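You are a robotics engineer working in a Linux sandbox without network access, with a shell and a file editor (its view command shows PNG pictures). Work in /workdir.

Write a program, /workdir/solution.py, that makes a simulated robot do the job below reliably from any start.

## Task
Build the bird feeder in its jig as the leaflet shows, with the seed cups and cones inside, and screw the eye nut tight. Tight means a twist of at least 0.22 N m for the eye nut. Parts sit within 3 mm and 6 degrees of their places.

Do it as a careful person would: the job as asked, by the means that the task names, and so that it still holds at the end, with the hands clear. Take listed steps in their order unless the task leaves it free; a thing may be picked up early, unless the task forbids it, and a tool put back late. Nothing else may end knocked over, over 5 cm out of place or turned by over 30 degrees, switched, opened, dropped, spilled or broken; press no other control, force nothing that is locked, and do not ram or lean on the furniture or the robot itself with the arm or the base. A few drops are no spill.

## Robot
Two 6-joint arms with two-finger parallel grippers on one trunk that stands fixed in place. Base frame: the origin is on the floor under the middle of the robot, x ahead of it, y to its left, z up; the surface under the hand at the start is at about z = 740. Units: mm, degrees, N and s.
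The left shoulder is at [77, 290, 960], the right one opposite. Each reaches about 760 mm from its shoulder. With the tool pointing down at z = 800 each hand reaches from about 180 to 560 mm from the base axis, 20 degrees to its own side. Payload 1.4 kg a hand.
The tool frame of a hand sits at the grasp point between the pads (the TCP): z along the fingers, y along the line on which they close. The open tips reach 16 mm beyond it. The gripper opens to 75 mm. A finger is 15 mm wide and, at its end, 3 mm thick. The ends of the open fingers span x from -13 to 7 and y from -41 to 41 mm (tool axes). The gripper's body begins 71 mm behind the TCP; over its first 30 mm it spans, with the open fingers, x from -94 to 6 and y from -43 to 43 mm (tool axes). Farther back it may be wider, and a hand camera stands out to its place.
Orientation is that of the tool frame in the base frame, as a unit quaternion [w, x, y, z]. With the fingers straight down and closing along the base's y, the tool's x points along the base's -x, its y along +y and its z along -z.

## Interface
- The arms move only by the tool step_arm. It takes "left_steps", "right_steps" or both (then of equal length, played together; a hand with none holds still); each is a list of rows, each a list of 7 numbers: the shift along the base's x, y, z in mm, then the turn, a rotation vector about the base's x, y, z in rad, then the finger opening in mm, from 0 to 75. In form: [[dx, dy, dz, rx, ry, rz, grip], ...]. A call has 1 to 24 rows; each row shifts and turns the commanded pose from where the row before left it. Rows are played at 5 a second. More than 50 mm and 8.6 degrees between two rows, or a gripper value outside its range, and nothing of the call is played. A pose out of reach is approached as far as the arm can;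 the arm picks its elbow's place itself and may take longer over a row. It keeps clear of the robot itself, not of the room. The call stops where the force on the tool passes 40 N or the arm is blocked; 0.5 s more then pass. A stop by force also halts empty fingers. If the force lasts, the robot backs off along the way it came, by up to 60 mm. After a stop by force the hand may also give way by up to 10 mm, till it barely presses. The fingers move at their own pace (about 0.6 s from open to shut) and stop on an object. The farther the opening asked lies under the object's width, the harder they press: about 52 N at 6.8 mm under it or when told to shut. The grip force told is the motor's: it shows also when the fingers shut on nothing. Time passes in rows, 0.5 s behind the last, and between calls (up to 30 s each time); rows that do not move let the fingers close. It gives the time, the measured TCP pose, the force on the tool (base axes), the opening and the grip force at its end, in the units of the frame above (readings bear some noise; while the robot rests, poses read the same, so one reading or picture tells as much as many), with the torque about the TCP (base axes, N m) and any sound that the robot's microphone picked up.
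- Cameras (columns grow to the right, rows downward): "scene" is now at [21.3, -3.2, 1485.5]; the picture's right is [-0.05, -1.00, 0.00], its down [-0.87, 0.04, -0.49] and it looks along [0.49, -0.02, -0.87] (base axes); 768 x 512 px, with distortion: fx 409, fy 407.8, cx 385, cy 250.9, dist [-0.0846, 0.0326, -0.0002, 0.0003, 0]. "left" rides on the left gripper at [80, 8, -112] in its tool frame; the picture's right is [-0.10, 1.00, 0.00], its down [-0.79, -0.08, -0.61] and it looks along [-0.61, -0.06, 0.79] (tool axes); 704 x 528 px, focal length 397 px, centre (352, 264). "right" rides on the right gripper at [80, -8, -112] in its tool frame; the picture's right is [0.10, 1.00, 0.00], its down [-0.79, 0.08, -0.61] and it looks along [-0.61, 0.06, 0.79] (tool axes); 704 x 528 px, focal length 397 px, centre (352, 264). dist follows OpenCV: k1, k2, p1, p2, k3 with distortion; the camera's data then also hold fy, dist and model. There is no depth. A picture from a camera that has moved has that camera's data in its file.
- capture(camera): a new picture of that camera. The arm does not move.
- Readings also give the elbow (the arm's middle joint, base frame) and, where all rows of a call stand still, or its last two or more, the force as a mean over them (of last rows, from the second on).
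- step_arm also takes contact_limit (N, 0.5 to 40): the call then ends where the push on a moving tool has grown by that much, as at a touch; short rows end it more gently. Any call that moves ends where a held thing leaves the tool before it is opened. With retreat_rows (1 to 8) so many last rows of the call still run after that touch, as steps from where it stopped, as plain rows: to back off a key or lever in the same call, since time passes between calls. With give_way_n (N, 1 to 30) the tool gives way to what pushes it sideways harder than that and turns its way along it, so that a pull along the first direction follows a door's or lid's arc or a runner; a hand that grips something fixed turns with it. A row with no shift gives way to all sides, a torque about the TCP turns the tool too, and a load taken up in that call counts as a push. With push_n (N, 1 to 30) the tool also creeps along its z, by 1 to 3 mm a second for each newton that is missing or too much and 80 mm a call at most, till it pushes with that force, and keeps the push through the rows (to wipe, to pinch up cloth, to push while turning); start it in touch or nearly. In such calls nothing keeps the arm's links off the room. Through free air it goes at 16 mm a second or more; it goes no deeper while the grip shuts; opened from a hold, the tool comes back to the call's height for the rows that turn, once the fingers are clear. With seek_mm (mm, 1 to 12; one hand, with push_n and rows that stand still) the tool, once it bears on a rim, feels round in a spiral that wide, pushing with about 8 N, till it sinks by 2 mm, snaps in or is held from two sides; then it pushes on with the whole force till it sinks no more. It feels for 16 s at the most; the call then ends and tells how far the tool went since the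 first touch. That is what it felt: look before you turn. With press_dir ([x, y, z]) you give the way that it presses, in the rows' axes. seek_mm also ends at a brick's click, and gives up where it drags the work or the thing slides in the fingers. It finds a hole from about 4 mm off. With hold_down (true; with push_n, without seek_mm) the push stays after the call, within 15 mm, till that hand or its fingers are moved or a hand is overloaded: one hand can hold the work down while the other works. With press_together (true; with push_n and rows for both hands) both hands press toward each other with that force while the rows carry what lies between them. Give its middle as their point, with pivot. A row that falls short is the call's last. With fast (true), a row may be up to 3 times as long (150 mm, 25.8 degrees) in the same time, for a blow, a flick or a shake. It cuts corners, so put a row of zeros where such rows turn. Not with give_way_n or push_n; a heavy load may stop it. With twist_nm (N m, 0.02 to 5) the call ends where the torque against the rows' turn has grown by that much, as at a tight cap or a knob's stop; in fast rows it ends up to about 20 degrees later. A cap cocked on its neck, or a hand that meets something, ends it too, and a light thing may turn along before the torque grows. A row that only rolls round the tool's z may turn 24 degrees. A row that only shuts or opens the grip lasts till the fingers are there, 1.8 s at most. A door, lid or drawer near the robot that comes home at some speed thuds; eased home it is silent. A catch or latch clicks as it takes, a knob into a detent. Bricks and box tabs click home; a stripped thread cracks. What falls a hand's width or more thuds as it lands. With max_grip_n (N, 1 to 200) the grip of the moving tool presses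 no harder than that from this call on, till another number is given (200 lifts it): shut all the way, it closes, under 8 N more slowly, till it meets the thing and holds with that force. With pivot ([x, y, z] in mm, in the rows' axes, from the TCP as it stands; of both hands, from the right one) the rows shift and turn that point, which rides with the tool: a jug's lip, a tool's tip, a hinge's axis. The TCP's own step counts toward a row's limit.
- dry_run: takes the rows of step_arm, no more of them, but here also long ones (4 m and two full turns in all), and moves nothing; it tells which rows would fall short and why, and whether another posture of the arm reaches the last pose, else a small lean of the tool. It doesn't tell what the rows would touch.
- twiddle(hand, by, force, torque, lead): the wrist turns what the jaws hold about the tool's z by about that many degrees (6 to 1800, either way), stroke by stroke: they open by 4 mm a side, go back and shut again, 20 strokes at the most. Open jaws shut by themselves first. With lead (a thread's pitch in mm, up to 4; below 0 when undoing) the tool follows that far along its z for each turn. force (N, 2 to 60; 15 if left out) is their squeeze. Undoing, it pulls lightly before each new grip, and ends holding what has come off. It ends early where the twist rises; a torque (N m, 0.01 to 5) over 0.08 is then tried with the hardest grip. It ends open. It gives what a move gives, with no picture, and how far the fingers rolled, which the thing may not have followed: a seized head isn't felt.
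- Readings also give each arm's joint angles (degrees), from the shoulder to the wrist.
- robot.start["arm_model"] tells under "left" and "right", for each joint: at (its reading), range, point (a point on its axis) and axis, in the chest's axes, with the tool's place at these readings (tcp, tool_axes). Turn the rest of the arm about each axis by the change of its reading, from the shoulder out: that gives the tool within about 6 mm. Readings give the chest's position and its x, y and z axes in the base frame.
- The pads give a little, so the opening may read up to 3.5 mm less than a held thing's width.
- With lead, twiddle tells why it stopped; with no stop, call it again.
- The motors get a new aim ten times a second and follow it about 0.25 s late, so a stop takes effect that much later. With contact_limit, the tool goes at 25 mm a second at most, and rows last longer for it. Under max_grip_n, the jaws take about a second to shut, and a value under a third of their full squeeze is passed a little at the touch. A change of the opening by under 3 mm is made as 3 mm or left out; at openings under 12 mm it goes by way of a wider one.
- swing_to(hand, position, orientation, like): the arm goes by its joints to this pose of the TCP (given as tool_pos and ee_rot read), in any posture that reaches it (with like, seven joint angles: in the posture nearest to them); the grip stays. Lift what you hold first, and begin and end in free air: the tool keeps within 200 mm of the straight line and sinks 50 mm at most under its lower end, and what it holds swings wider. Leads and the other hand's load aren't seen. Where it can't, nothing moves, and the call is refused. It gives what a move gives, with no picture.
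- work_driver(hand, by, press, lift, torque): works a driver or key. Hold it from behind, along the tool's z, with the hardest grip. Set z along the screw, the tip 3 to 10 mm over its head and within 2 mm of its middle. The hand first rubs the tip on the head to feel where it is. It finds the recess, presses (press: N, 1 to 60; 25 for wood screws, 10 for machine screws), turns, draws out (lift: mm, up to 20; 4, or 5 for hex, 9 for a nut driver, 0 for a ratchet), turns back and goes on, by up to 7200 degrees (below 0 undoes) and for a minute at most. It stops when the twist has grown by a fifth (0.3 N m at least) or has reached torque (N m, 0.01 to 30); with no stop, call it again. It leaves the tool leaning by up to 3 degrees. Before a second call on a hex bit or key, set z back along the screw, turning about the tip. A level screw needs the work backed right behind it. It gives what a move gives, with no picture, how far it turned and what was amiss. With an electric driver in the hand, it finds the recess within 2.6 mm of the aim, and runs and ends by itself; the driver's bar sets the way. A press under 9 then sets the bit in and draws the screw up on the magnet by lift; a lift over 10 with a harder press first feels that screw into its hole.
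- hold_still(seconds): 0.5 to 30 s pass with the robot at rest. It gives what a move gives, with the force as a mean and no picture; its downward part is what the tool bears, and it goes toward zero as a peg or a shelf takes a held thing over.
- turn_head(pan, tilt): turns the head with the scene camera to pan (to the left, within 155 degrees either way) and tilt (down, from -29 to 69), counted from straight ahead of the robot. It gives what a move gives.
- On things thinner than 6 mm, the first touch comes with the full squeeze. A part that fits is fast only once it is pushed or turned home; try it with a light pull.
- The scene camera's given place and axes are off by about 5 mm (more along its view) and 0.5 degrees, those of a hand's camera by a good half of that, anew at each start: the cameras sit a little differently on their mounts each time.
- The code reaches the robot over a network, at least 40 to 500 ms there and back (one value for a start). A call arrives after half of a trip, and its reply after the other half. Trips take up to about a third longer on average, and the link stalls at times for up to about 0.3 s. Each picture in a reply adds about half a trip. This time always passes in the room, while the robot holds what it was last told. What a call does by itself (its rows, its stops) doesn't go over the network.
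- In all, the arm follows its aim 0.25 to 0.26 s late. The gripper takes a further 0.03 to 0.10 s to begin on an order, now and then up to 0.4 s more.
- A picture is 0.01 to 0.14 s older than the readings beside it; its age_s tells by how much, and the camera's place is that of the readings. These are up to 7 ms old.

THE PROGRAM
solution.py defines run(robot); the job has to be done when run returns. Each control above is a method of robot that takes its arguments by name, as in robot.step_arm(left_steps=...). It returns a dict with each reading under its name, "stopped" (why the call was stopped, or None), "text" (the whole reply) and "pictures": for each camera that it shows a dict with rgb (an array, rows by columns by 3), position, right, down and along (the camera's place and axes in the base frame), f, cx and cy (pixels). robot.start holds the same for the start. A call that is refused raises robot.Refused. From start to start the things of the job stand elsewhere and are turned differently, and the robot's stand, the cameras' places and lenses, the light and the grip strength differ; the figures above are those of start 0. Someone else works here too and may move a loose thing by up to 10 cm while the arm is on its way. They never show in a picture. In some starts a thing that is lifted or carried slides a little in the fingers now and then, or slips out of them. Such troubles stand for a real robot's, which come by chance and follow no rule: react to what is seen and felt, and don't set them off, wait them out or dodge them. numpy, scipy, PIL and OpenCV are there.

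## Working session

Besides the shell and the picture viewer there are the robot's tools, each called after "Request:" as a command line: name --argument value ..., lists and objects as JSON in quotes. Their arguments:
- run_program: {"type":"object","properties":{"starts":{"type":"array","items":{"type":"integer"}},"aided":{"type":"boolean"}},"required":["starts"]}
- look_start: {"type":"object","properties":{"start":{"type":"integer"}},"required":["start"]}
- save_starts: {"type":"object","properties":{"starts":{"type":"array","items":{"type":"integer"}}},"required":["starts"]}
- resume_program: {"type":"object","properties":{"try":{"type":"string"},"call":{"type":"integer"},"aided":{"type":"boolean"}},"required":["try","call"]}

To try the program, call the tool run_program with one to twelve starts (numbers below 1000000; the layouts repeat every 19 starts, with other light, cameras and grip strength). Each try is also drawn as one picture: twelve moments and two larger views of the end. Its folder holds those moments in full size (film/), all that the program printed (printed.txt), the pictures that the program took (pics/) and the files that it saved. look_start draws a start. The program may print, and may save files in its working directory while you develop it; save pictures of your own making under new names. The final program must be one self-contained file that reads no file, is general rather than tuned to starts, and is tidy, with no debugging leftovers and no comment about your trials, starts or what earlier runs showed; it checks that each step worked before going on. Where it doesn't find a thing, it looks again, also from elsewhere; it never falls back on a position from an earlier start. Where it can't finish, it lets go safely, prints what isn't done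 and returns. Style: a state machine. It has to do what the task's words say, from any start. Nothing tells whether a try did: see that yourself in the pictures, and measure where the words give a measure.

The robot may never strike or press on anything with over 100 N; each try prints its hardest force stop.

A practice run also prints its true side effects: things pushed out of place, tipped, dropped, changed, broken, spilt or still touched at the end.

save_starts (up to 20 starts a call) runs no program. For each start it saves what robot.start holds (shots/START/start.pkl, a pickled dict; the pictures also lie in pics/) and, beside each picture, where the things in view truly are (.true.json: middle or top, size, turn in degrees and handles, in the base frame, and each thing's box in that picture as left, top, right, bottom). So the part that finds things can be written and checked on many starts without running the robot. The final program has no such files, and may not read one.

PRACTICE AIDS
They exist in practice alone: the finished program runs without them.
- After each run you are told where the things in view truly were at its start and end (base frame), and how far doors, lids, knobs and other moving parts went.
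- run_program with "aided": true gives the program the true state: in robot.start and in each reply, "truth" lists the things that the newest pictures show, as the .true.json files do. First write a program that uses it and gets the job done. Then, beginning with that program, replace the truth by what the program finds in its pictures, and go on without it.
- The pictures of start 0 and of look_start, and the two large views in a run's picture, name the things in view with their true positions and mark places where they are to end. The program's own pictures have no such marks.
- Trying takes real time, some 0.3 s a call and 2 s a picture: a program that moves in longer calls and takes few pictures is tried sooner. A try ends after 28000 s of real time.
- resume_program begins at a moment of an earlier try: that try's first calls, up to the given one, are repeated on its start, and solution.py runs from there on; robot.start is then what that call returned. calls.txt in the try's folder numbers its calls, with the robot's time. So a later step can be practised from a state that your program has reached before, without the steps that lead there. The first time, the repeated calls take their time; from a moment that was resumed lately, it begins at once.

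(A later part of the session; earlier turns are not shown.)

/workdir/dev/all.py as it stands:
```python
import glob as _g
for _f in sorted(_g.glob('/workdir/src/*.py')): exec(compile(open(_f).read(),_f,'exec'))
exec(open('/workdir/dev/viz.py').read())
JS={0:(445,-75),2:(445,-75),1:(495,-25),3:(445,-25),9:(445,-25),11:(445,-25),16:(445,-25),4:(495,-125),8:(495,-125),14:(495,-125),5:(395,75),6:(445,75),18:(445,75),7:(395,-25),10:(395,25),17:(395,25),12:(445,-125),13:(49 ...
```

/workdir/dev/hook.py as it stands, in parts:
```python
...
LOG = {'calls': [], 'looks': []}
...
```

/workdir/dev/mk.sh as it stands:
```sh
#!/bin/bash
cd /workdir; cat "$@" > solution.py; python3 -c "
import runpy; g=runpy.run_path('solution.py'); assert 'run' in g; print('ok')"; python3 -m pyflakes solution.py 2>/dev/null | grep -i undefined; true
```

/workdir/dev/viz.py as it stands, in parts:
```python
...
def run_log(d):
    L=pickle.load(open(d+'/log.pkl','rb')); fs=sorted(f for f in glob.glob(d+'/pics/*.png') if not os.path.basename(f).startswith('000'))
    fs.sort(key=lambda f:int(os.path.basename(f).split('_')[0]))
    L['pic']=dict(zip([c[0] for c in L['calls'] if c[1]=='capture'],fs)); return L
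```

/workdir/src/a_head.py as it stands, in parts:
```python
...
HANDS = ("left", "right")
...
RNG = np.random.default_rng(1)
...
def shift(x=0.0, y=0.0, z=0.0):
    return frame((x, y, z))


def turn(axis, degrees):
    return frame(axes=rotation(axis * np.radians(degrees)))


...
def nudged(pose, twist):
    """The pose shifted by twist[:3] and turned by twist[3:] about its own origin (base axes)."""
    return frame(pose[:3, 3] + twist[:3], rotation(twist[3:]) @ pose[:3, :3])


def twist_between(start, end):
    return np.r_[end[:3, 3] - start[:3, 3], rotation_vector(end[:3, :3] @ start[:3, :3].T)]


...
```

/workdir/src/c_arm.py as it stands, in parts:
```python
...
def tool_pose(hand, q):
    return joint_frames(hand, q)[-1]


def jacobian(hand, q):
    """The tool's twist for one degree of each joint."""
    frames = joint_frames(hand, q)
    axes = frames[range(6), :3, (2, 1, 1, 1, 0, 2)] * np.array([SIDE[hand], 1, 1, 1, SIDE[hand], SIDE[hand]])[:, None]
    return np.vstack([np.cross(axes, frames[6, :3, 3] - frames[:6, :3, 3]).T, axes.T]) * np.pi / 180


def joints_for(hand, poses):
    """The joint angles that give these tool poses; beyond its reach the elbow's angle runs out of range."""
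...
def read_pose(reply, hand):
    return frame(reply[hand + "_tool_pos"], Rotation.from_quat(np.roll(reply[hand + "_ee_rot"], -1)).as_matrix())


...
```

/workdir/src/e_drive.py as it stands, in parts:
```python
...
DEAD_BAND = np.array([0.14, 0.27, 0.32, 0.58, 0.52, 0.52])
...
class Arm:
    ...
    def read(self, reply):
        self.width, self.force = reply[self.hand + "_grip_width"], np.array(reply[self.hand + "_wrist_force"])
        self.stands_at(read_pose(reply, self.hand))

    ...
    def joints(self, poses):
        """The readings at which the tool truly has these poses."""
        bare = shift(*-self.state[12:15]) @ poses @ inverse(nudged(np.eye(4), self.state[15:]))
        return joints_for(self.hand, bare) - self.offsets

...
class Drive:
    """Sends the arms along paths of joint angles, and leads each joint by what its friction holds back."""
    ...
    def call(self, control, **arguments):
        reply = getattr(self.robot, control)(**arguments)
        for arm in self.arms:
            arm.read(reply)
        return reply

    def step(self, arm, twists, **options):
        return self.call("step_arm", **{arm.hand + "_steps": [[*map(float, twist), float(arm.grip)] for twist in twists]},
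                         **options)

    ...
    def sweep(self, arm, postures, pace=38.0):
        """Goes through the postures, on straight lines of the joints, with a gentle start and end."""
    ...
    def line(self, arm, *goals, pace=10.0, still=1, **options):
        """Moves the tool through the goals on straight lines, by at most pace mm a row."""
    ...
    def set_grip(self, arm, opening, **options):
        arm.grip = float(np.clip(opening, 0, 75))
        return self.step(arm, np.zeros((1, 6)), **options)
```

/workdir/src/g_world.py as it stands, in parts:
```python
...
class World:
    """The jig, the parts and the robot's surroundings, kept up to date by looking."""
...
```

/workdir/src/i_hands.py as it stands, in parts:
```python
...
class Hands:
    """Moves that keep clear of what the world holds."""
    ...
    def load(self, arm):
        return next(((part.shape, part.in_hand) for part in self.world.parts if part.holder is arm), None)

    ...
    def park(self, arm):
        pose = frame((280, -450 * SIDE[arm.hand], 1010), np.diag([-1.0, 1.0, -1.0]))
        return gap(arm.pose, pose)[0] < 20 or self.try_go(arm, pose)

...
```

```bash
cd /workdir && head -c 7000 runs/015_start41/printed.txt
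```

```text
True [457.86 -21.84 778.  ]
   look l#17 d14.6/3.53 s0.79(1240) 0.2s
   look l#19 d1.7/0.28 s0.86(1139) 0.2s
   look r#21 d14.0/2.21 s0.79(943) 0.2s
   look r#23 d0.9/0.18 s0.77(1348) 0.1s
== perch [ 81. -45. -10.] call 23 cost 4.0 right grasp [1.11 0.   9.23] z [ 0.34  0.   -0.94] -> [ 0.34  0.   -0.94] (0.7s)
   look r#27 d8.8/1.54 s0.78(1516) | perch [0.32 0.01 0.33 0.43 1.69 0.15] s0.82 0.2s
  support [np.float64(0.8202134754539437)]
   near err [-0.22  2.72  6.09  0.45  0.02 -0.12] F [-0.7 -1.   1.2] w 28.0
   look r#29 d1.3/0.22 s0.79(1058) | perch [-0.34 -0.05  0.18  0.15  0.64  0.08] s0.88 0.2s
   at err [ 0.57 -0.65 -0.81  0.15  0.16 -0.17] F [-0.2  0.1  0.9] w 28.0
   trim 0.8317505467021591
   trimmed err [ 0.57 -0.65 -0.81  0.15  0.16 -0.17] F [-0.2  0.1  0.9] w 28.0
   closed err [ 0.1  -0.38 -0.82  0.03  0.15 -0.08] F [0.2 0.2 1.3] w 9.0
   lifted err [-0.39 -0.5  43.9   0.02  0.12  0.12] F [ 0.3  0.  -0.9] w 9.0
   look r#33 d2.3/0.44 s0.81(1369) | perch [-0.08 -2.01 -2.17  1.04  0.15 -0.6 ] s0.80 0.2s
  watch True
   look r#36 d4.3/0.58 s0.78(364) l#37 d7.4/1.11 s0.78(845) | perch [ 2.21  2.53  5.03  0.72 -2.57  1.24] s0.67 0.4s
   look r#39 d1.5/0.29 s0.78(347) l#40 d0.5/0.08 s0.80(781) | perch [-1.73  0.39  0.89 -0.88 -0.18  0.2 ] s0.77 0.3s
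   hover [-0.85 -2.26  1.92 -0.04  0.69 -0.18]
   trim 2.5785907591842183
   look r#46 d0.3/0.13 s0.77(361) l#47 d0.6/0.21 s0.80(748) | perch [-0.47 -0.02  0.46 -0.19 -0.14 -0.55] s0.85 0.3s
   hover [ 2.08 -0.29 -0.63  0.15 -0.23 -0.29]
   trim 0.9649939023211258
   look r#50 d0.6/0.21 s0.76(360) l#51 d0.6/0.20 s0.80(756) | perch [ 1.37 -0.92  0.28  0.49  0.38 -0.8 ] s0.81 0.3s
   hover [-0.3  -0.32  0.59  0.23 -0.36 -0.16]
   [52] stopped: stopped in row 14 (right hand): the force on the tool changed by as much as was asked; the commanded pose now lies on the row's line, as far along as the tool got
   down [ -0.99   2.47 -20.32  -0.49  -4.02  -0.35] F [-3.8 -1.6 -0.5] 101.2 | 
   [53] stopped: stopped in row 4 (right hand): it sank and bears again, or is held from two sides; the commanded pose is now the measured one
   seek [ -0.72   4.76  -2.41  -1.8  -12.45   1.49] F [3.5 0.4 0. ] 117.7 | 
   look r#54 d4.0/1.00 s0.34(573) l#55 d0.5/0.13 s0.41(653) | perch [ 1.47 -2.36  2.15  0.51  5.06  0.59] s0.55 0.3s
   seen [ 4.37  2.08 -3.88 -1.21 -7.39  0.97] F [3.5 0.4 0. ] 117.7 | 
   push [ 14.98   3.92   1.85  -1.91 -15.03   0.73] F [12.2 -1.9  4.8] 122.2 | 
   look r#57 d4.3/1.28 s0.19(594) l#58 d0.8/0.13 s0.38(681) | perch [ 1.98 -2.07  5.04  1.05  9.56  0.65] s0.36 0.3s
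   seen [25.51  1.51 -0.08 -1.33 -5.45 -0.31] F [12.2 -1.9  4.8] 122.2 | 
   opened err [-12.98   2.45  -6.54   0.23   2.84   0.44] F [5.1 1.2 2.1] w 18.1
   look r#61 d1.8/0.35 s0.76(852) l#62 d1.0/0.15 s0.79(721) | perch [ 1.59  6.07  0.79  4.87  0.99 -0.74] s0.29 0.3s
   END [26.88  8.12 -1.7  -2.3  -4.44 -5.14] F [-0.1  0.  -2.1] 122.2 | 
== perch [-81.  45. -10.] call 63 cost 4.0 left grasp [ 7.23  0.   -9.76] z [ 0.17  0.   -0.98] -> [ 0.17  0.   -0.98] (3.7s)
   look l#66 d2.1/0.34 s0.78(1049) | perch [ 0.53 -0.1  -0.2  -0.6   1.94 -0.19] s0.89 0.2s
  support [np.float64(0.8900990492223416)]
   near err [-3.5   1.07  2.87  0.09  0.82  0.89] F [0.9 0.6 1.3] w 28.0
   look l#68 d0.9/0.32 s0.76(911) | perch [-0.41  0.09  0.43 -0.09  0.45  0.04] s0.89 0.2s
   at err [-2.72  0.96  1.42  0.21  1.11  0.13] F [-3.1  0.3  9.5] w 28.0
   trim 1.5029224829364884
   trimmed err [-2.43  0.77  0.51  0.33  1.34 -0.09] F [-3.4  0.8 21.9] w 28.0
   closed err [ 0.35  1.37 -0.65  0.65  0.77  0.04] F [-1.6  0.6 15.8] w 9.0
   lifted err [16.73 -7.41 22.67 -1.2  -2.69  0.05] F [ 1.2 -0.6 -1.7] w 9.0
   look l#77 d0.7/0.22 s0.79(1212) | perch [ 1.82  0.53 -1.54 -0.67 -0.11 -0.21] s0.86 0.2s
  watch True
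   look l#82 d1.1/0.33 s0.81(794) r#83 d5.7/0.68 s0.69(868) | perch [ 1.89  0.66 -0.73 -0.04  5.28  0.03] s0.63 0.3s
   [84] stopped: stopped in row 4 (left hand): the force on the tool changed by as much as was asked; the commanded pose now lies on the row's line, as far along as the tool got
   look l#85 d1.4/0.38 s0.81(810) r#86 d0.8/0.10 s0.68(911) | perch [-1.72  0.92 -1.15  0.95  6.77 -0.23] s0.67 0.3s
   hover [15.35  7.94  4.71 -0.31 -6.82  0.41]
Traceback (most recent call last):
  File "solution.py", line 1594, in run
    try: main(Rec(robot))
         ~~~~^^^^^^^^^^^^
  File "solution.py", line 1707, in main
    for seat in LEAFLET_STEPS[0][::3] + LEAFLET_STEPS[3][:1]: do(h, seat)
                                                              ~~^^^^^^^^^
  File "solution.py", line 1691, in do
    take(h, part, a); fit(h, part, seat, b)
                      ~~~^^^^^^^^^^^^^^^^^^
  File "solution.py", line 1662, in fit
    print('   trim', d.trim(arm, goal, metric))
                     ~~~~~~^^^^^^^^^^^^^^^^^^^
  File "solution.py", line 665, in trim
    self.follow(arm, [arm.q + min(options, key=lambda option: option[0])[1]], still=2)
    ~~~~~~~~~~~^^^^^^^^^^^^^^^^^^^^^^^^^^^^^^^^^^^^^^^^^^^^^^^^^^^^^^^^^^^^^^^^^^^^^^^
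  File "solution.py", line 622, in follow
    reply = self.step(arm, twists[first:first + 24], **options)
  File "solution.py", line 610, in step
    return self.call("step_arm", **{arm.hand + "_steps": [[*map(float, twist), float(arm.grip)] for twist in twists]},
           ~~~~~~~~~^^^^^^^^^^^^^^^^^^^^^^^^^^^^^^^^^^^^^^^^^^^^^^^^^^^^^^^^^^^^^^^^^^^^^^^^^^^^^^^^^^^^^^^^^^^^^^^^^^
  File "solution.py", line 604, in call
    reply = getattr(self.robot, control)(**arguments)
  File "solution.py", line 1565, in f
    r = getattr(s._r, name)(**k); s.n += 1
Refused: row 1 steps farther than a row can; nothing moved
```

View /workdir/runs/015_start41/film.png

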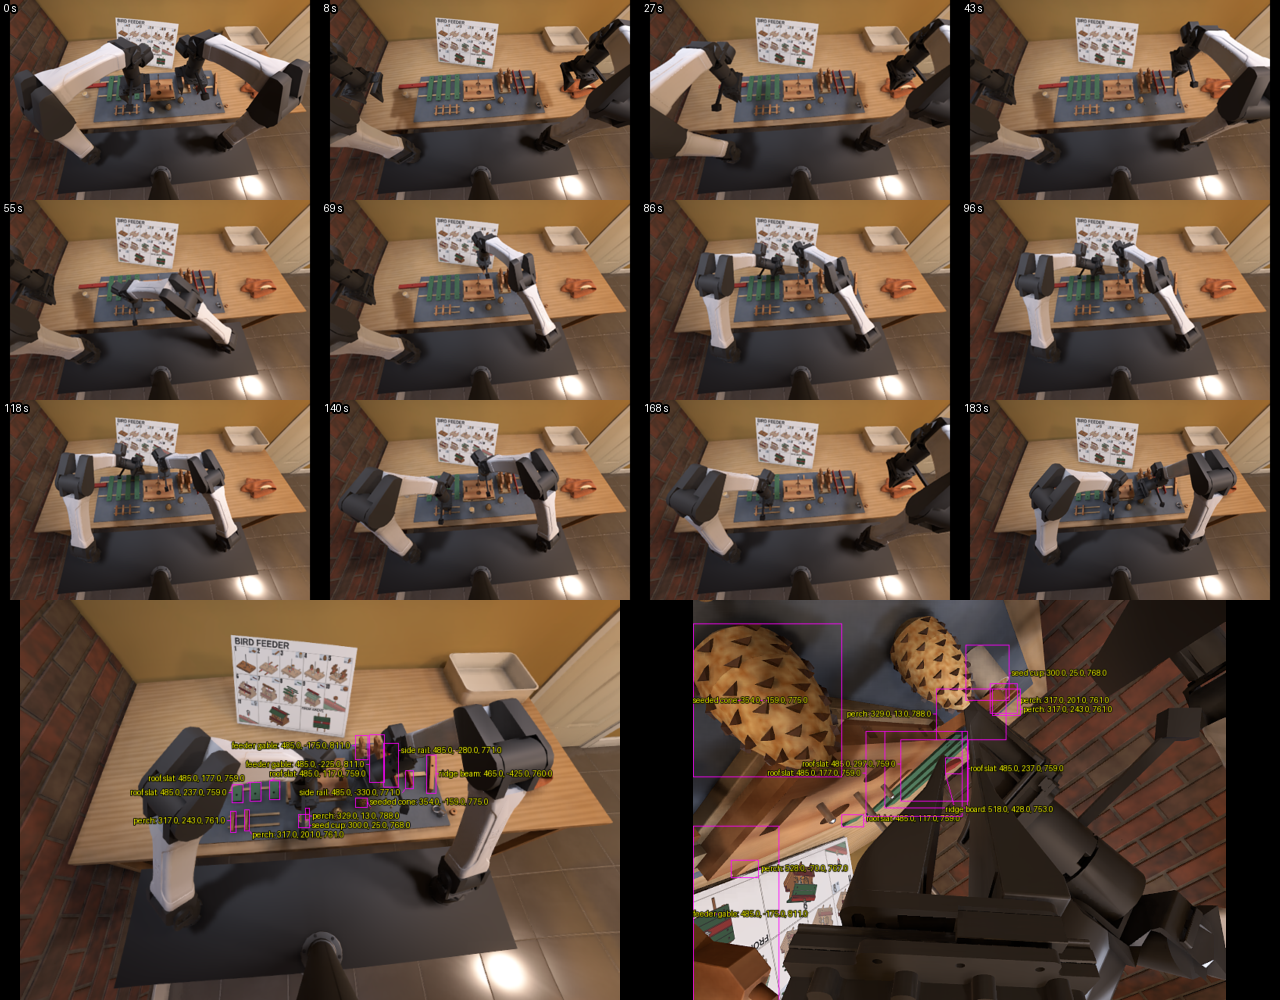

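```bash
cd /workdir && cat > dev/ks.py <<'E'
exec(open('/workdir/dev/all.py').read())
L=run_log(sys.argv[1]); st=pickle.load(open('/workdir/shots/3/start.pkl','rb'))
prev=None; cmd={}
for n,name,k,r in L['calls']:
    if name!='step_arm': continue
    for h in HANDS:
        if h not in cmd: cmd[h]=None
        if h+'_steps' in k:
            p=read_pose(r,h)
            if cmd[h] is None or r['stopped'] or 'push_n' in k: cmd[h]=p; tag='RESET'
            else:
                tag=''
                for row in k[h+'_steps']: cmd[h]=nudged(cmd[h],np.array(row[:6]))
            q=joints_for(h,p); Jm=jacobian(h,q)*180/np.pi; Jm[:3]/=1000
            tau=-Jm.T@np.r_[r[h+'_wrist_force'],r[h+'_moment']]
            print(n,h[0],len(k[h+'_steps']),'lag',joints_for(h,cmd[h])-q,'tau',tau,tag)
E
python3 dev/ks.py runs/015_start41 | grep ' r '; python3 - <<'E'
import pickle
L=pickle.load(open('/workdir/runs/015_start41/log.pkl','rb'))
for n,name,k,r in L['calls']:
    if n in(52,53,56): print(n,r['text'],[x for x in r])
E
```

```text
2 r 13 lag [0. 0. 0. 0. 0. 0.] tau [ 0.41 -0.44 -0.51 -0.07 -0.24  0.01] RESET
10 r 1 lag [-0.09 -0.12  0.25 -0.07 -0.1   0.03] tau [ 0.16 -0.09 -0.06  0.04 -0.1   0.  ] 
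12 r 1 lag [-0.19  0.02  0.18  0.01 -0.14  0.04] tau [ 0.12  0.24  0.52  0.26 -0.13  0.09] 
14 r 1 lag [-0.09 -0.05  0.23 -0.13 -0.1   0.26] tau [ 0.17 -0.17 -0.11  0.05 -0.06 -0.03] 
20 r 9 lag [ 0.02 -0.23  0.43 -0.7  -0.07  1.  ] tau [-0.09  0.1   0.29  0.14  0.03  0.01] 
22 r 7 lag [-0.28 -0.01  0.39 -0.97 -0.45  0.81] tau [-0.07 -0.2  -0.47 -0.32 -0.    0.01] 
25 r 17 lag [ 0.01  0.14  0.49 -0.66  0.65  1.36] tau [-0.09 -0.6  -1.02 -0.73  0.04  0.12] 
26 r 1 lag [-0.03  0.03  0.51 -0.64  0.49  1.32] tau [ 0.14  0.07 -0.61 -0.7  -0.02  0.11] 
28 r 24 lag [-0.11  0.1   0.69 -1.14 -0.44  0.02] tau [-0.02  0.34 -0.1  -0.28 -0.02  0.03] 
30 r 5 lag [-0.01  0.31  0.38 -0.65 -0.39  0.08] tau [-0.11  0.42  0.23  0.02  0.    0.  ] 
31 r 1 lag [-0.09  0.22  0.55 -0.83 -0.45  0.1 ] tau [ 0.07  0.64  0.4   0.07 -0.02 -0.04] 
32 r 11 lag [-0.13 -0.18 -0.07  0.21 -0.5   0.29] tau [ 0.15 -0.35 -0.14  0.07 -0.04 -0.03] 
34 r 19 lag [-0.06  0.84 -0.77  0.31 -0.31  0.16] tau [ 0.22 -0.2  -0.7  -0.8  -0.06  0.02] 
38 r 14 lag [-0.17  0.9  -0.89 -0.01  0.32  1.08] tau [-0.07 -0.49 -1.04 -1.06  0.01  0.12] 
41 r 3 lag [-0.16  0.51 -0.    0.42  0.23  1.16] tau [-0.03 -0.94 -1.27 -1.06  0.03  0.1 ] 
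42 r 3 lag [-0.14  0.09 -0.53  0.16  0.17  0.89] tau [-0.66  0.86  1.42  1.34  0.22 -0.15] 
43 r 3 lag [-0.08 -0.06  0.81 -0.18  0.18  0.9 ] tau [-0.39  0.08  0.23  0.25  0.1  -0.04] 
44 r 3 lag [-0.11  0.04  0.77 -0.85 -0.55  0.06] tau [ 0.23  0.52  0.47  0.29 -0.08 -0.  ] 
45 r 3 lag [-0.04  0.23 -0.24  0.02 -0.23  0.19] tau [-0.27  0.44  0.42  0.26  0.08 -0.08] 
48 r 3 lag [-0.03  0.36 -0.7   0.61 -0.14  0.21] tau [-0.02 -0.61 -0.27  0.05  0.    0.01] 
49 r 3 lag [-0.13  0.17 -0.22  0.33 -0.24  0.24] tau [-0.03 -0.68 -0.66 -0.43 -0.02  0.04] 
52 r 15 lag [0. 0. 0. 0. 0. 0.] tau [-0.08 -0.99 -1.39 -1.01 -0.01  0.06] RESET
53 r 4 lag [0. 0. 0. 0. 0. 0.] tau [ 0.59  0.45  0.99  0.64 -0.09  0.01] RESET
56 r 8 lag [0. 0. 0. 0. 0. 0.] tau [ 3.59  3.41  4.3   2.06 -0.84  0.17] RESET
59 r 1 lag [-0.48  0.05 -0.38 -2.37  1.36 -1.09] tau [ 0.62  1.89  2.44  1.35 -0.31  0.02] 
60 r 10 lag [-0.83 -0.41 -0.6  -6.79  3.96 -1.89] tau [-0.05 -0.93 -0.61 -0.12  0.08  0.01] 
63 r 1 lag [-0.86 -0.15 -0.85 -6.82  3.94 -1.92] tau [ 0.39 -0.04  0.63  0.52 -0.07 -0.05] 
78 r 24 lag [ 0.54  1.04 -4.74 -2.36 -3.39  2.51] tau [-0.08  0.14  0.2   0.09  0.06  0.04] 
79 r 3 lag [ 1.28  0.59 -5.17 -2.22 -3.16  2.83] tau [ 0.07 -0.2  -0.48 -0.23  0.03 -0.06] 
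81 r 17 lag [ -2.53   0.19  -0.1  -12.38  -4.72  10.82] tau [ 0.22  0.31  0.3   0.04  0.04 -0.03] 
52 time_s: 101.2
left_tool_pos: [526.6, 62.6, 850.4]
left_ee_rot: [0.387, 0.584, 0.655, -0.284]
left_wrist_force: [-1.1, 0.0, -0.1]
left_moment: [-0.02, 0.0, -0.03]
left_grip_width: 14.0
left_grasp_force: 0.1
left_joint angles: [15.9, 40.6, 0.0, 92.4, 10.9, 41.9, -51.1]
left_elbow: [244.9, 248.0, 1160.0]
right_tool_pos: [548.6, -65.7, 780.7]
right_ee_rot: [0.188, 0.013, 0.982, 0.011]
right_wrist_force: [-3.8, -1.6, -0.5]
right_moment: [-0.03, -0.02, -0.03]
right_grip_width: 8.9
right_grasp_force: 51.9
right_joint angles: [26.2, 61.8, 0.0, 56.6, 41.7, 98.5, 26.2]
right_elbow: [287.1, -189.0, 1085.1]
right joints allow a turn about the tool's z of: [90.0, -150.0]
chest position: [0.0, 0.0, 960.0]
chest axes: [[1.0, 0.0, 0.0], [0.0, 1.0, 0.0], [0.0, 0.0, 1.0]]
head pan, tilt: [-4.2, 62.6]
stopped in row 14 (right hand): the force on the tool changed by as much as was asked; the commanded pose now lies on the row's line, as far along as the tool got ['stopped', 'text', 'time_s', 'left_tool_pos', 'left_ee_rot', 'left_wrist_force', 'left_moment', 'left_grip_width', 'left_grasp_force', 'left_joint angles', 'left_elbow', 'right_tool_pos', 'right_ee_rot', 'right_wrist_force', 'right_moment', 'right_grip_width', 'right_grasp_force', 'right_joint angles', 'right_elbow', "right joints allow a turn about the tool's z of", 'chest position', 'chest axes', 'head pan, tilt', 'stopped in row 14 (right hand)']
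53 time_s: 117.7
left_tool_pos: [526.6, 62.6, 850.4]
left_ee_rot: [0.387, 0.584, 0.655, -0.284]
left_wrist_force: [0.0, 0.1, 0.5]
left_mean force: [-0.05, 0.01, 0.07]
left_moment: [0.01, -0.01, -0.01]
left_grip_width: 14.0
left_grasp_force: 0.0
left_joint angles: [15.9, 40.7, 0.0, 92.4, 10.8, 41.9, -51.1]
left_elbow: [244.9, 248.0, 1160.0]
right_tool_pos: [529.6, -63.6, 786.1]
right_ee_rot: [0.259, 0.022, 0.965, -0.006]
right_wrist_force: [3.5, 0.4, 0.0]
right_mean force: [8.92, -1.47, 1.28]
right_moment: [0.02, 0.14, 0.05]
right_grip_width: 9.1
right_grasp_force: 52.0
right_joint angles: [29.4, 51.2, 0.0, 77.7, 24.9, 105.4, 28.4]
right_elbow: [257.0, -189.0, 1125.9]
right joints allow a turn about the tool's z of: [90.0, -70.0]
the right tool went since the first touch: [-8.2, 0.3, 4.4]
chest position: [0.0, 0.0, 960.0]
chest axes: [[1.0, 0.0, -0.0001], [0.0, 1.0, 0.0], [0.0001, 0.0, 1.0]]
head pan, tilt: [-4.2, 62.6]
stopped in row 4 (right hand): it sank and bears again, or is held from two sides; the commanded pose is now the measured one ['stopped', 'text', 'time_s', 'left_tool_pos', 'left_ee_rot', 'left_wrist_force', 'left_mean force', 'left_moment', 'left_grip_width', 'left_grasp_force', 'left_joint angles', 'left_elbow', 'right_tool_pos', 'right_ee_rot', 'right_wrist_force', 'right_mean force', 'right_moment', 'right_grip_width', 'right_grasp_force', 'right_joint angles', 'right_elbow', "right joints allow a turn about the tool's z of", 'the right tool went since the first touch', 'chest position', 'chest axes', 'head pan, tilt', 'stopped in row 4 (right hand)']
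56 time_s: 122.2
left_tool_pos: [526.6, 62.6, 850.4]
left_ee_rot: [0.387, 0.584, 0.655, -0.284]
left_wrist_force: [-0.1, -0.4, -0.8]
left_mean force: [-0.18, 0.11, 0.09]
left_moment: [-0.03, -0.02, 0.02]
left_grip_width: 14.0
left_grasp_force: 0.1
left_joint angles: [15.9, 40.7, 0.0, 92.4, 10.8, 41.9, -51.1]
left_elbow: [244.9, 248.0, 1160.0]
right_tool_pos: [522.5, -62.8, 800.5]
right_ee_rot: [0.322, 0.028, 0.946, -0.004]
right_wrist_force: [12.2, -1.9, 4.8]
right_mean force: [9.26, -1.22, 2.39]
right_moment: [0.07, 0.62, 0.18]
right_grip_width: 9.1
right_grasp_force: 51.6
right_joint angles: [31.1, 44.5, 0.0, 89.5, 13.5, 109.7, 28.8]
right_elbow: [234.9, -194.2, 1147.9]
right joints allow a turn about the tool's z of: [80.0, -50.0]
chest position: [0.2, -0.1, 960.0]
chest axes: [[1.0, 0.0, -0.0002], [0.0, 1.0, 0.0001], [0.0002, -0.0001, 1.0]]
head pan, tilt: [-4.2, 62.6] ['stopped', 'text', 'time_s', 'left_tool_pos', 'left_ee_rot', 'left_wrist_force', 'left_mean force', 'left_moment', 'left_grip_width', 'left_grasp_force', 'left_joint angles', 'left_elbow', 'right_tool_pos', 'right_ee_rot', 'right_wrist_force', 'right_mean force', 'right_moment', 'right_grip_width', 'right_grasp_force', 'right_joint angles', 'right_elbow', "right joints allow a turn about the tool's z of", 'chest position', 'chest axes', 'head pan, tilt']
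```

```bash
cd /workdir && cat > dev/x5.py <<'E'
def main(robot):
    d=Drive(robot); w=World(robot,d); h=Hands(d,w); a=d.arms[0]; h.park(a); d.set_grip(a,0)
    base=np.diag([-1.0,1,-1,1]); LOG['marks']=[]
    for tilt in (np.eye(4),turn(Y,-35),turn(X,35),turn(X,-35)@turn(Y,-15)):
        P=lambda z: shift(330,400,z)@tilt@base@shift(z=-16)
        d.sweep(a,[a.joints(P(800))]); r=d.line(a,P(750),pace=5)
        for k in range(10):
            r=d.step(a,[[0,0,-1.5,0,0,0]]*2+[[0]*6]*2); LOG['marks'].append(('press',robot.n))
            if np.linalg.norm(a.force)>22: break
        d.step(a,[[0,0,10,0,0,0]]*6)
    d.sweep(a,[a.joints(shift(420,300,860)@turn(Y,-15)@base)])
    q0=a.q.copy(); c=q0.copy()
    def play(qs):
        nonlocal c
        T=[tool_pose(a.hand,q) for q in [c,*qs]]; c=qs[-1]
        d.step(a,[twist_between(x,y) for x,y in zip(T,T[1:])])
    for name,pat in (('plain',[0,0,0]),('fast',[2.4,-2,1.6,-1.3,1,-.7,0,0]),('slow',[1.6,1.6,-1.3,-1.3,1.1,1.1,-.9,-.9,.7,.7,0,0]),('big',[3,-3,3,-3,2.5,-2.5,2,-2,1.5,-1.5,1,-1,0,0])):
        E=[];E2=[]
        for k in range(10):
            t=q0+RNG.uniform(-1,1,6)*DEAD_BAND*2; s=np.array([1,1,-1,1,1,1])
            play([t+p*DEAD_BAND*s for p in pat]); E.append(a.q-t)
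            d.call('hold_still',seconds=1.5); E2.append(a.q-t)
        E=np.array(E);E2=np.array(E2); print(name,'mean',E.mean(0),'sd',E.std(0),'later sd',E2.std(0),'creep',(E2-E).std(0))
E
dev/mk.sh src/*.py dev/hook.py dev/x5.py
```

```text
ok
```

Request:
run_program --starts '[41]'

```text
start 41: the program ran to its end; ended at 309 s after 119 calls; force stops 0; side effects: none; picture: runs/016_start41/film.png
truly, at the start (base frame, mm): feeder gable middle [485.0, -175.0, 811.0], turned 0.0 degrees; feeder gable middle [485.0, -225.0, 811.0], turned 0.0 degrees; side rail middle [485.0, -280.0, 771.0], turned 0.0 degrees; side rail middle [485.0, -330.0, 771.0], turned 0.0 degrees; ridge beam middle [465.0, -425.0, 760.0], turned 162.0 degrees; roof slat middle [485.0, 117.0, 759.0], turned 0.0 degrees; roof slat middle [485.0, 177.0, 759.0], turned 0.0 degrees; roof slat middle [485.0, 237.0, 759.0], turned 0.0 degrees; roof slat middle [485.0, 297.0, 759.0], turned 0.0 degrees; ridge board middle [518.0, 428.0, 753.0], turned 89.0 degrees; perch middle [317.0, 117.0, 761.0], turned -90.0 degrees; perch middle [317.0, 159.0, 761.0], turned -90.0 degrees; perch middle [317.0, 201.0, 761.0], turned -90.0 degrees; perch middle [317.0, 243.0, 761.0], turned -90.0 degrees; seed cup middle [444.0, 458.0, 760.0], turned 61.0 degrees; seeded cone middle [354.0, -159.0, 775.0], turned 61.0 degrees
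truly, at the end (base frame, mm): feeder gable middle [485.0, -175.0, 811.0], turned 0.0 degrees; feeder gable middle [485.0, -225.0, 811.0], turned 0.0 degrees; side rail middle [485.0, -280.0, 771.0], turned 0.0 degrees; side rail middle [485.0, -330.0, 771.0], turned 0.0 degrees; ridge beam middle [465.0, -425.0, 760.0], turned 162.0 degrees; roof slat middle [485.0, 117.0, 759.0], turned 0.0 degrees; roof slat middle [485.0, 177.0, 759.0], turned 0.0 degrees; roof slat middle [485.0, 237.0, 759.0], turned 0.0 degrees; roof slat middle [485.0, 297.0, 759.0], turned 0.0 degrees; ridge board middle [518.0, 428.0, 753.0], turned 89.0 degrees; perch middle [317.0, 117.0, 761.0], turned -90.0 degrees; perch middle [317.0, 159.0, 761.0], turned -90.0 degrees; perch middle [317.0, 201.0, 761.0], turned -90.0 degrees; perch middle [317.0, 243.0, 761.0], turned -90.0 degrees; seed cup middle [444.0, 458.0, 760.0], turned 61.0 degrees; seeded cone middle [354.0, -159.0, 775.0], turned 61.0 degrees
plain mean [ 0.04 -0.31  0.03 -0.47  0.62  0.46] sd [0.05 0.15 0.14 0.46 0.39 0.44] later sd [0.06 0.13 0.13 0.42 0.37 0.42] creep [0.03 0.04 0.07 0.09 0.08 0.04]
fast mean [-0.05 -0.47  0.02 -0.33  0.61  0.43] sd [0.08 0.09 0.13 0.17 0.21 0.14] later sd [0.08 0.07 0.14 0.16 0.21 0.14] creep [0.01 0.03 0.04 0.04 0.   0.01]
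slow mean [ 0.12 -0.39 -0.13 -0.41  0.65  0.56] sd [0.04 0.08 0.09 0.09 0.1  0.07] later sd [0.04 0.09 0.13 0.08 0.1  0.07] creep [0.   0.03 0.05 0.05 0.   0.  ]
big mean [ 0.17 -0.45  0.06 -0.54  0.62  0.51] sd [0.05 0.06 0.14 0.08 0.09 0.08] later sd [0.06 0.08 0.16 0.12 0.07 0.09] creep [0.01 0.02 0.05 0.06 0.04 0.04]
```

```bash
cd /workdir && python3 dev/ks.py runs/016_start41 | grep ' l ' | head -48; python3 - <<'E'
import pickle
L=pickle.load(open('/workdir/runs/016_start41/log.pkl','rb'))
for n,name,k,r in L['calls']:
    if 4<n<46: print(n,r['left_tool_pos'],r['left_wrist_force'],r['left_moment'],r['left_grip_width'])
E
```

```text
1 l 15 lag [0. 0. 0. 0. 0. 0.] tau [-0.09  0.08  0.45  0.35  0.03 -0.03] RESET
2 l 1 lag [ 0.04  0.05 -0.08 -0.13  0.04  0.26] tau [-0.05 -0.2   0.07  0.27  0.01 -0.01] 
3 l 10 lag [ 0.    0.41 -0.01 -0.79 -0.24  0.88] tau [-0.07  0.21  0.07 -0.09 -0.02  0.02] 
4 l 11 lag [-0.06  0.49 -0.07 -0.81 -0.27  0.7 ] tau [ 0.05  0.46  0.23 -0.06 -0.08  0.05] 
5 l 4 lag [-0.06  0.35 -0.06 -0.57 -0.23  0.7 ] tau [-0.11  0.21 -0.09 -0.21  0.03 -0.  ] 
6 l 4 lag [-0.1   0.38 -0.15 -0.51 -0.23  0.66] tau [ 0.14 -0.53 -0.92 -0.48 -0.04 -0.01] 
7 l 4 lag [-0.09  0.38 -0.03 -0.73 -0.27  0.67] tau [ 0.22  0.33 -0.25 -0.37 -0.15  0.01] 
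8 l 4 lag [-0.05  0.82 -0.03 -1.17 -0.27  0.6 ] tau [ 0.43  2.85  1.82 -0.05 -0.36  0.07] 
9 l 4 lag [-0.07  1.02  0.26 -1.91 -0.23  0.69] tau [-0.2   4.77  2.49 -0.47 -0.06 -0.01] 
10 l 4 lag [-0.08  1.26  0.46 -2.69 -0.33  0.68] tau [ 0.06  7.27  4.15 -0.48 -0.37  0.08] 
11 l 6 lag [-0.12  0.03 -0.45  0.65 -0.31  0.53] tau [ 0.04 -0.24 -0.15  0.04 -0.05  0.03] 
12 l 10 lag [-0.36  0.27 -0.08 -0.93 -0.44 -0.04] tau [-0.08 -0.06  0.3   0.19  0.03  0.02] 
13 l 13 lag [-0.07  0.57 -0.37 -0.5  -0.24  0.25] tau [-0.08  0.32  0.34  0.13  0.06 -0.03] 
14 l 4 lag [-0.13  0.6  -0.24 -0.77 -0.31  0.22] tau [ 0.08  1.07  0.21  0.05  0.06 -0.04] 
15 l 4 lag [-0.01  1.16 -0.47 -0.94  0.29  0.15] tau [ 0.95  4.42  0.19 -0.02 -0.04 -0.05] 
16 l 6 lag [-0.1   0.17 -0.47  1.4   0.26  0.11] tau [-0.15 -0.39 -0.4  -0.14  0.07 -0.01] 
17 l 13 lag [-0.11  0.67 -0.45  0.56  1.27  1.24] tau [ 0.31  0.15 -0.41 -0.4  -0.18  0.05] 
18 l 12 lag [-0.19  0.6  -0.37 -0.26  1.07  0.17] tau [-0.11  0.14 -0.   -0.1  -0.01  0.04] 
19 l 4 lag [-0.2   0.47 -0.36 -0.29  0.93  0.12] tau [ 0.09  0.01 -0.17 -0.14 -0.03 -0.01] 
20 l 4 lag [-0.15  0.58 -0.3  -0.33  0.93  0.09] tau [ 0.14 -0.1  -0.58 -0.38 -0.08  0.05] 
21 l 4 lag [-0.19  0.76 -0.39 -0.31  0.93  0.08] tau [-0.03  0.22  0.01 -0.11 -0.07 -0.  ] 
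22 l 4 lag [-0.23  0.77 -0.35 -0.62  0.57  0.07] tau [-0.45  1.29  0.84 -0.01 -0.24  0.08] 
23 l 4 lag [-0.4   0.96 -0.2  -1.25 -0.    0.16] tau [-1.47  2.38  0.76 -0.51 -0.17  0.04] 
24 l 4 lag [-0.64  0.96  0.08 -2.   -0.61  0.11] tau [-2.47  4.32  1.71 -0.7  -0.39  0.06] 
25 l 4 lag [-0.73  1.26  0.16 -2.61 -0.86  0.31] tau [-3.4   5.45  2.54 -0.61 -0.37  0.08] 
26 l 6 lag [-0.2  -0.15 -0.19  0.66 -0.28  0.26] tau [ 0.17 -0.11 -0.12 -0.03 -0.03 -0.05] 
27 l 17 lag [ 0.    0.42 -0.36  0.27 -0.39  0.37] tau [-0.19 -0.22 -0.59 -0.33 -0.04 -0.06] 
28 l 13 lag [-0.06  0.49 -0.11 -0.37 -0.22  0.91] tau [-0.03  0.11 -0.33 -0.31  0.06 -0.01] 
29 l 4 lag [-0.04  0.41 -0.17 -0.25 -0.22  0.93] tau [-0.09  0.38  0.12 -0.14  0.13 -0.02] 
30 l 4 lag [-0.08  0.17  0.06 -0.39 -0.2   0.95] tau [ 0.1   0.09 -0.4  -0.39 -0.03 -0.06] 
31 l 4 lag [ 0.    0.4  -0.21 -0.19 -0.22  0.85] tau [-0.12  0.14 -0.17 -0.23  0.06 -0.03] 
32 l 4 lag [ 0.02  0.45 -0.19 -0.26 -0.22  0.86] tau [-0.11 -0.06 -0.11 -0.06  0.04 -0.02] 
33 l 4 lag [ 0.01  0.51 -0.12 -0.58 -0.2   0.92] tau [ 0.53  1.07  0.42 -0.28 -0.04 -0.  ] 
34 l 4 lag [ 0.15  0.73 -0.02 -1.05  0.14  0.53] tau [ 1.13  3.03  1.34 -0.64  0.28 -0.11] 
35 l 4 lag [ 0.22  1.04  0.03 -1.41  0.24  0.24] tau [ 2.22  4.58  2.68 -0.44  0.14 -0.09] 
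36 l 4 lag [ 0.4   1.09  0.18 -2.29  0.55  0.07] tau [ 2.74  5.56  3.37 -0.44  0.18 -0.11] 
37 l 4 lag [ 0.51  1.27  0.27 -2.96  0.86 -0.01] tau [ 3.61  6.9   3.63 -1.02  0.17 -0.22] 
38 l 6 lag [ 0.05 -0.25 -0.3   0.87  0.7   0.13] tau [-0.18 -0.28 -0.12  0.08  0.05 -0.02] 
39 l 11 lag [-0.07 -0.31 -0.23 -0.23  0.81  0.92] tau [-0.14 -0.31 -0.16 -0.    0.08  0.01] 
40 l 3 lag [-0.13 -0.28 -0.18  0.21  0.42  0.98] tau [-0.03 -0.35 -0.48 -0.21 -0.    0.03] 
42 l 3 lag [-0.11 -0.04 -0.35  0.06  0.02  0.87] tau [ 0.09 -0.33  0.02  0.21 -0.02 -0.01] 
44 l 3 lag [-0.05  0.17 -0.18  0.69  0.63  0.9 ] tau [ 0.02  0.21 -0.19 -0.28 -0.    0.01] 
46 l 3 lag [-0.12 -0.21 -0.   -0.23 -0.29  0.06] tau [ 0.14 -0.35 -0.15  0.06 -0.07  0.03] 
48 l 3 lag [-0.06  0.16 -0.48  0.8   0.14  0.48] tau [-0.36 -0.29 -0.37 -0.12  0.16 -0.04] 
50 l 3 lag [-0.05 -0.02 -0.19 -0.32  0.76  0.81] tau [ 0.39 -0.18  0.02  0.1  -0.18  0.06] 
52 l 3 lag [-0.11 -0.05 -0.17 -0.25 -0.31 -0.04] tau [ 0.04  0.29  0.64  0.37 -0.03  0.01] 
54 l 3 lag [-0.12  0.02 -0.25 -0.07  0.2  -0.15] tau [-0.22  0.25  0.45  0.24  0.12 -0.03] 
56 l 3 lag [-0.13  0.03 -0.42  1.02  0.65 -0.08] tau [ 0.03 -0.44  0.37  0.61  0.02 -0.04] 
5 [329.3, 399.3, 761.3] [-0.4, -0.5, 1.3] [0.0, 0.03, -0.02] 0.0
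6 [329.1, 399.0, 758.2] [-2.0, -0.2, -0.4] [-0.03, 0.02, 0.0] 0.0
7 [329.0, 399.1, 755.6] [-1.4, 0.3, 2.1] [0.01, -0.02, 0.0] 0.0
8 [328.7, 399.2, 755.0] [0.9, 1.9, 9.5] [-0.01, -0.03, 0.01] 0.0
9 [328.6, 399.0, 754.1] [0.8, -0.4, 16.9] [-0.01, -0.15, -0.01] 0.0
10 [327.8, 399.0, 753.3] [2.0, 1.1, 25.1] [0.0, -0.16, -0.04] 0.0
11 [330.6, 399.5, 802.8] [-0.1, 0.2, -0.9] [0.03, 0.0, -0.02] 0.0
12 [319.4, 398.8, 818.4] [1.4, 0.3, -0.8] [-0.02, 0.05, -0.02] 0.0
13 [320.7, 401.4, 765.3] [0.5, -0.2, 1.2] [-0.01, 0.06, 0.02] 0.0
14 [320.9, 401.4, 762.5] [-1.9, -0.5, 5.9] [-0.01, 0.08, 0.02] 0.0
15 [320.8, 400.0, 761.2] [-11.0, -0.6, 25.6] [-0.02, 0.19, 0.01] 0.0
16 [326.2, 402.3, 820.0] [0.2, -0.4, -1.5] [-0.02, -0.02, -0.02] 0.0
17 [328.4, 388.7, 815.0] [-1.6, 0.6, 1.5] [-0.03, -0.01, 0.01] 0.0
18 [326.7, 390.1, 764.5] [-0.1, -0.4, 0.8] [-0.01, 0.04, -0.01] 0.0
19 [326.3, 390.4, 761.2] [-0.5, 0.0, 0.5] [-0.01, 0.01, 0.04] 0.0
20 [326.9, 390.6, 758.8] [-1.6, 0.1, 0.9] [-0.01, 0.0, -0.03] 0.0
21 [327.0, 390.4, 756.4] [-0.2, -0.3, 1.1] [0.01, 0.01, 0.03] 0.0
22 [326.3, 391.1, 754.4] [1.1, -1.3, 4.4] [-0.01, 0.02, 0.0] 0.0
23 [326.2, 391.7, 754.0] [-0.5, -5.6, 9.8] [-0.02, -0.07, -0.03] 0.0
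24 [326.0, 392.0, 753.1] [0.2, -9.2, 16.9] [-0.04, -0.11, 0.0] 0.0
25 [325.8, 392.3, 752.6] [1.4, -12.1, 20.4] [-0.05, -0.13, -0.05] 0.0
26 [329.1, 393.3, 802.0] [-0.2, 0.3, -0.3] [0.02, 0.0, 0.07] 0.0
27 [324.8, 410.2, 817.7] [-1.1, -1.2, 0.0] [0.05, 0.03, 0.01] 0.0
28 [326.0, 407.9, 765.9] [-1.1, -0.5, 1.2] [0.0, -0.04, -0.02] 0.0
29 [325.8, 407.9, 762.3] [0.1, -0.1, 1.6] [-0.01, 0.03, -0.05] 0.0
30 [326.1, 407.8, 758.8] [-1.4, -0.2, 1.4] [0.0, 0.03, 0.0] 0.0
31 [325.7, 408.0, 756.2] [-0.4, -0.5, 1.1] [0.02, 0.03, -0.03] 0.0
32 [325.7, 408.1, 753.5] [0.0, -0.4, 0.0] [0.0, 0.01, 0.0] 0.0
33 [325.4, 407.8, 751.3] [-1.1, 1.8, 4.1] [0.01, 0.04, -0.07] 0.0
34 [325.6, 407.4, 750.7] [-1.6, 3.9, 11.1] [-0.03, 0.03, -0.08] 0.0
35 [325.8, 407.5, 749.9] [-1.6, 8.0, 15.2] [-0.03, 0.07, -0.08] 0.0
36 [324.5, 406.5, 749.0] [-1.6, 10.0, 18.1] [-0.03, 0.07, -0.08] 0.0
37 [324.0, 405.7, 748.3] [-3.8, 12.4, 23.8] [-0.05, 0.11, -0.07] 0.0
38 [328.2, 406.8, 795.2] [0.5, -0.6, -1.1] [-0.02, -0.01, 0.03] 0.0
39 [422.6, 297.5, 866.6] [0.3, -0.3, -0.8] [-0.02, 0.06, -0.03] 0.0
40 [424.1, 298.5, 867.8] [-0.8, 0.0, -0.8] [0.01, 0.0, -0.03] 0.0
41 [424.3, 298.5, 868.0] [-0.6, -0.3, -1.2] [-0.03, -0.03, -0.01] 0.0
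42 [424.2, 297.5, 868.6] [1.0, 0.2, -1.2] [-0.02, 0.01, 0.01] 0.0
43 [424.3, 297.4, 868.7] [1.2, 0.1, -0.2] [0.04, 0.05, -0.04] 0.0
44 [423.7, 298.6, 868.4] [-1.3, 0.1, 0.9] [-0.01, -0.02, -0.01] 0.0
45 [423.6, 298.6, 868.5] [-1.0, 0.3, 0.3] [0.0, 0.01, -0.01] 0.0
```

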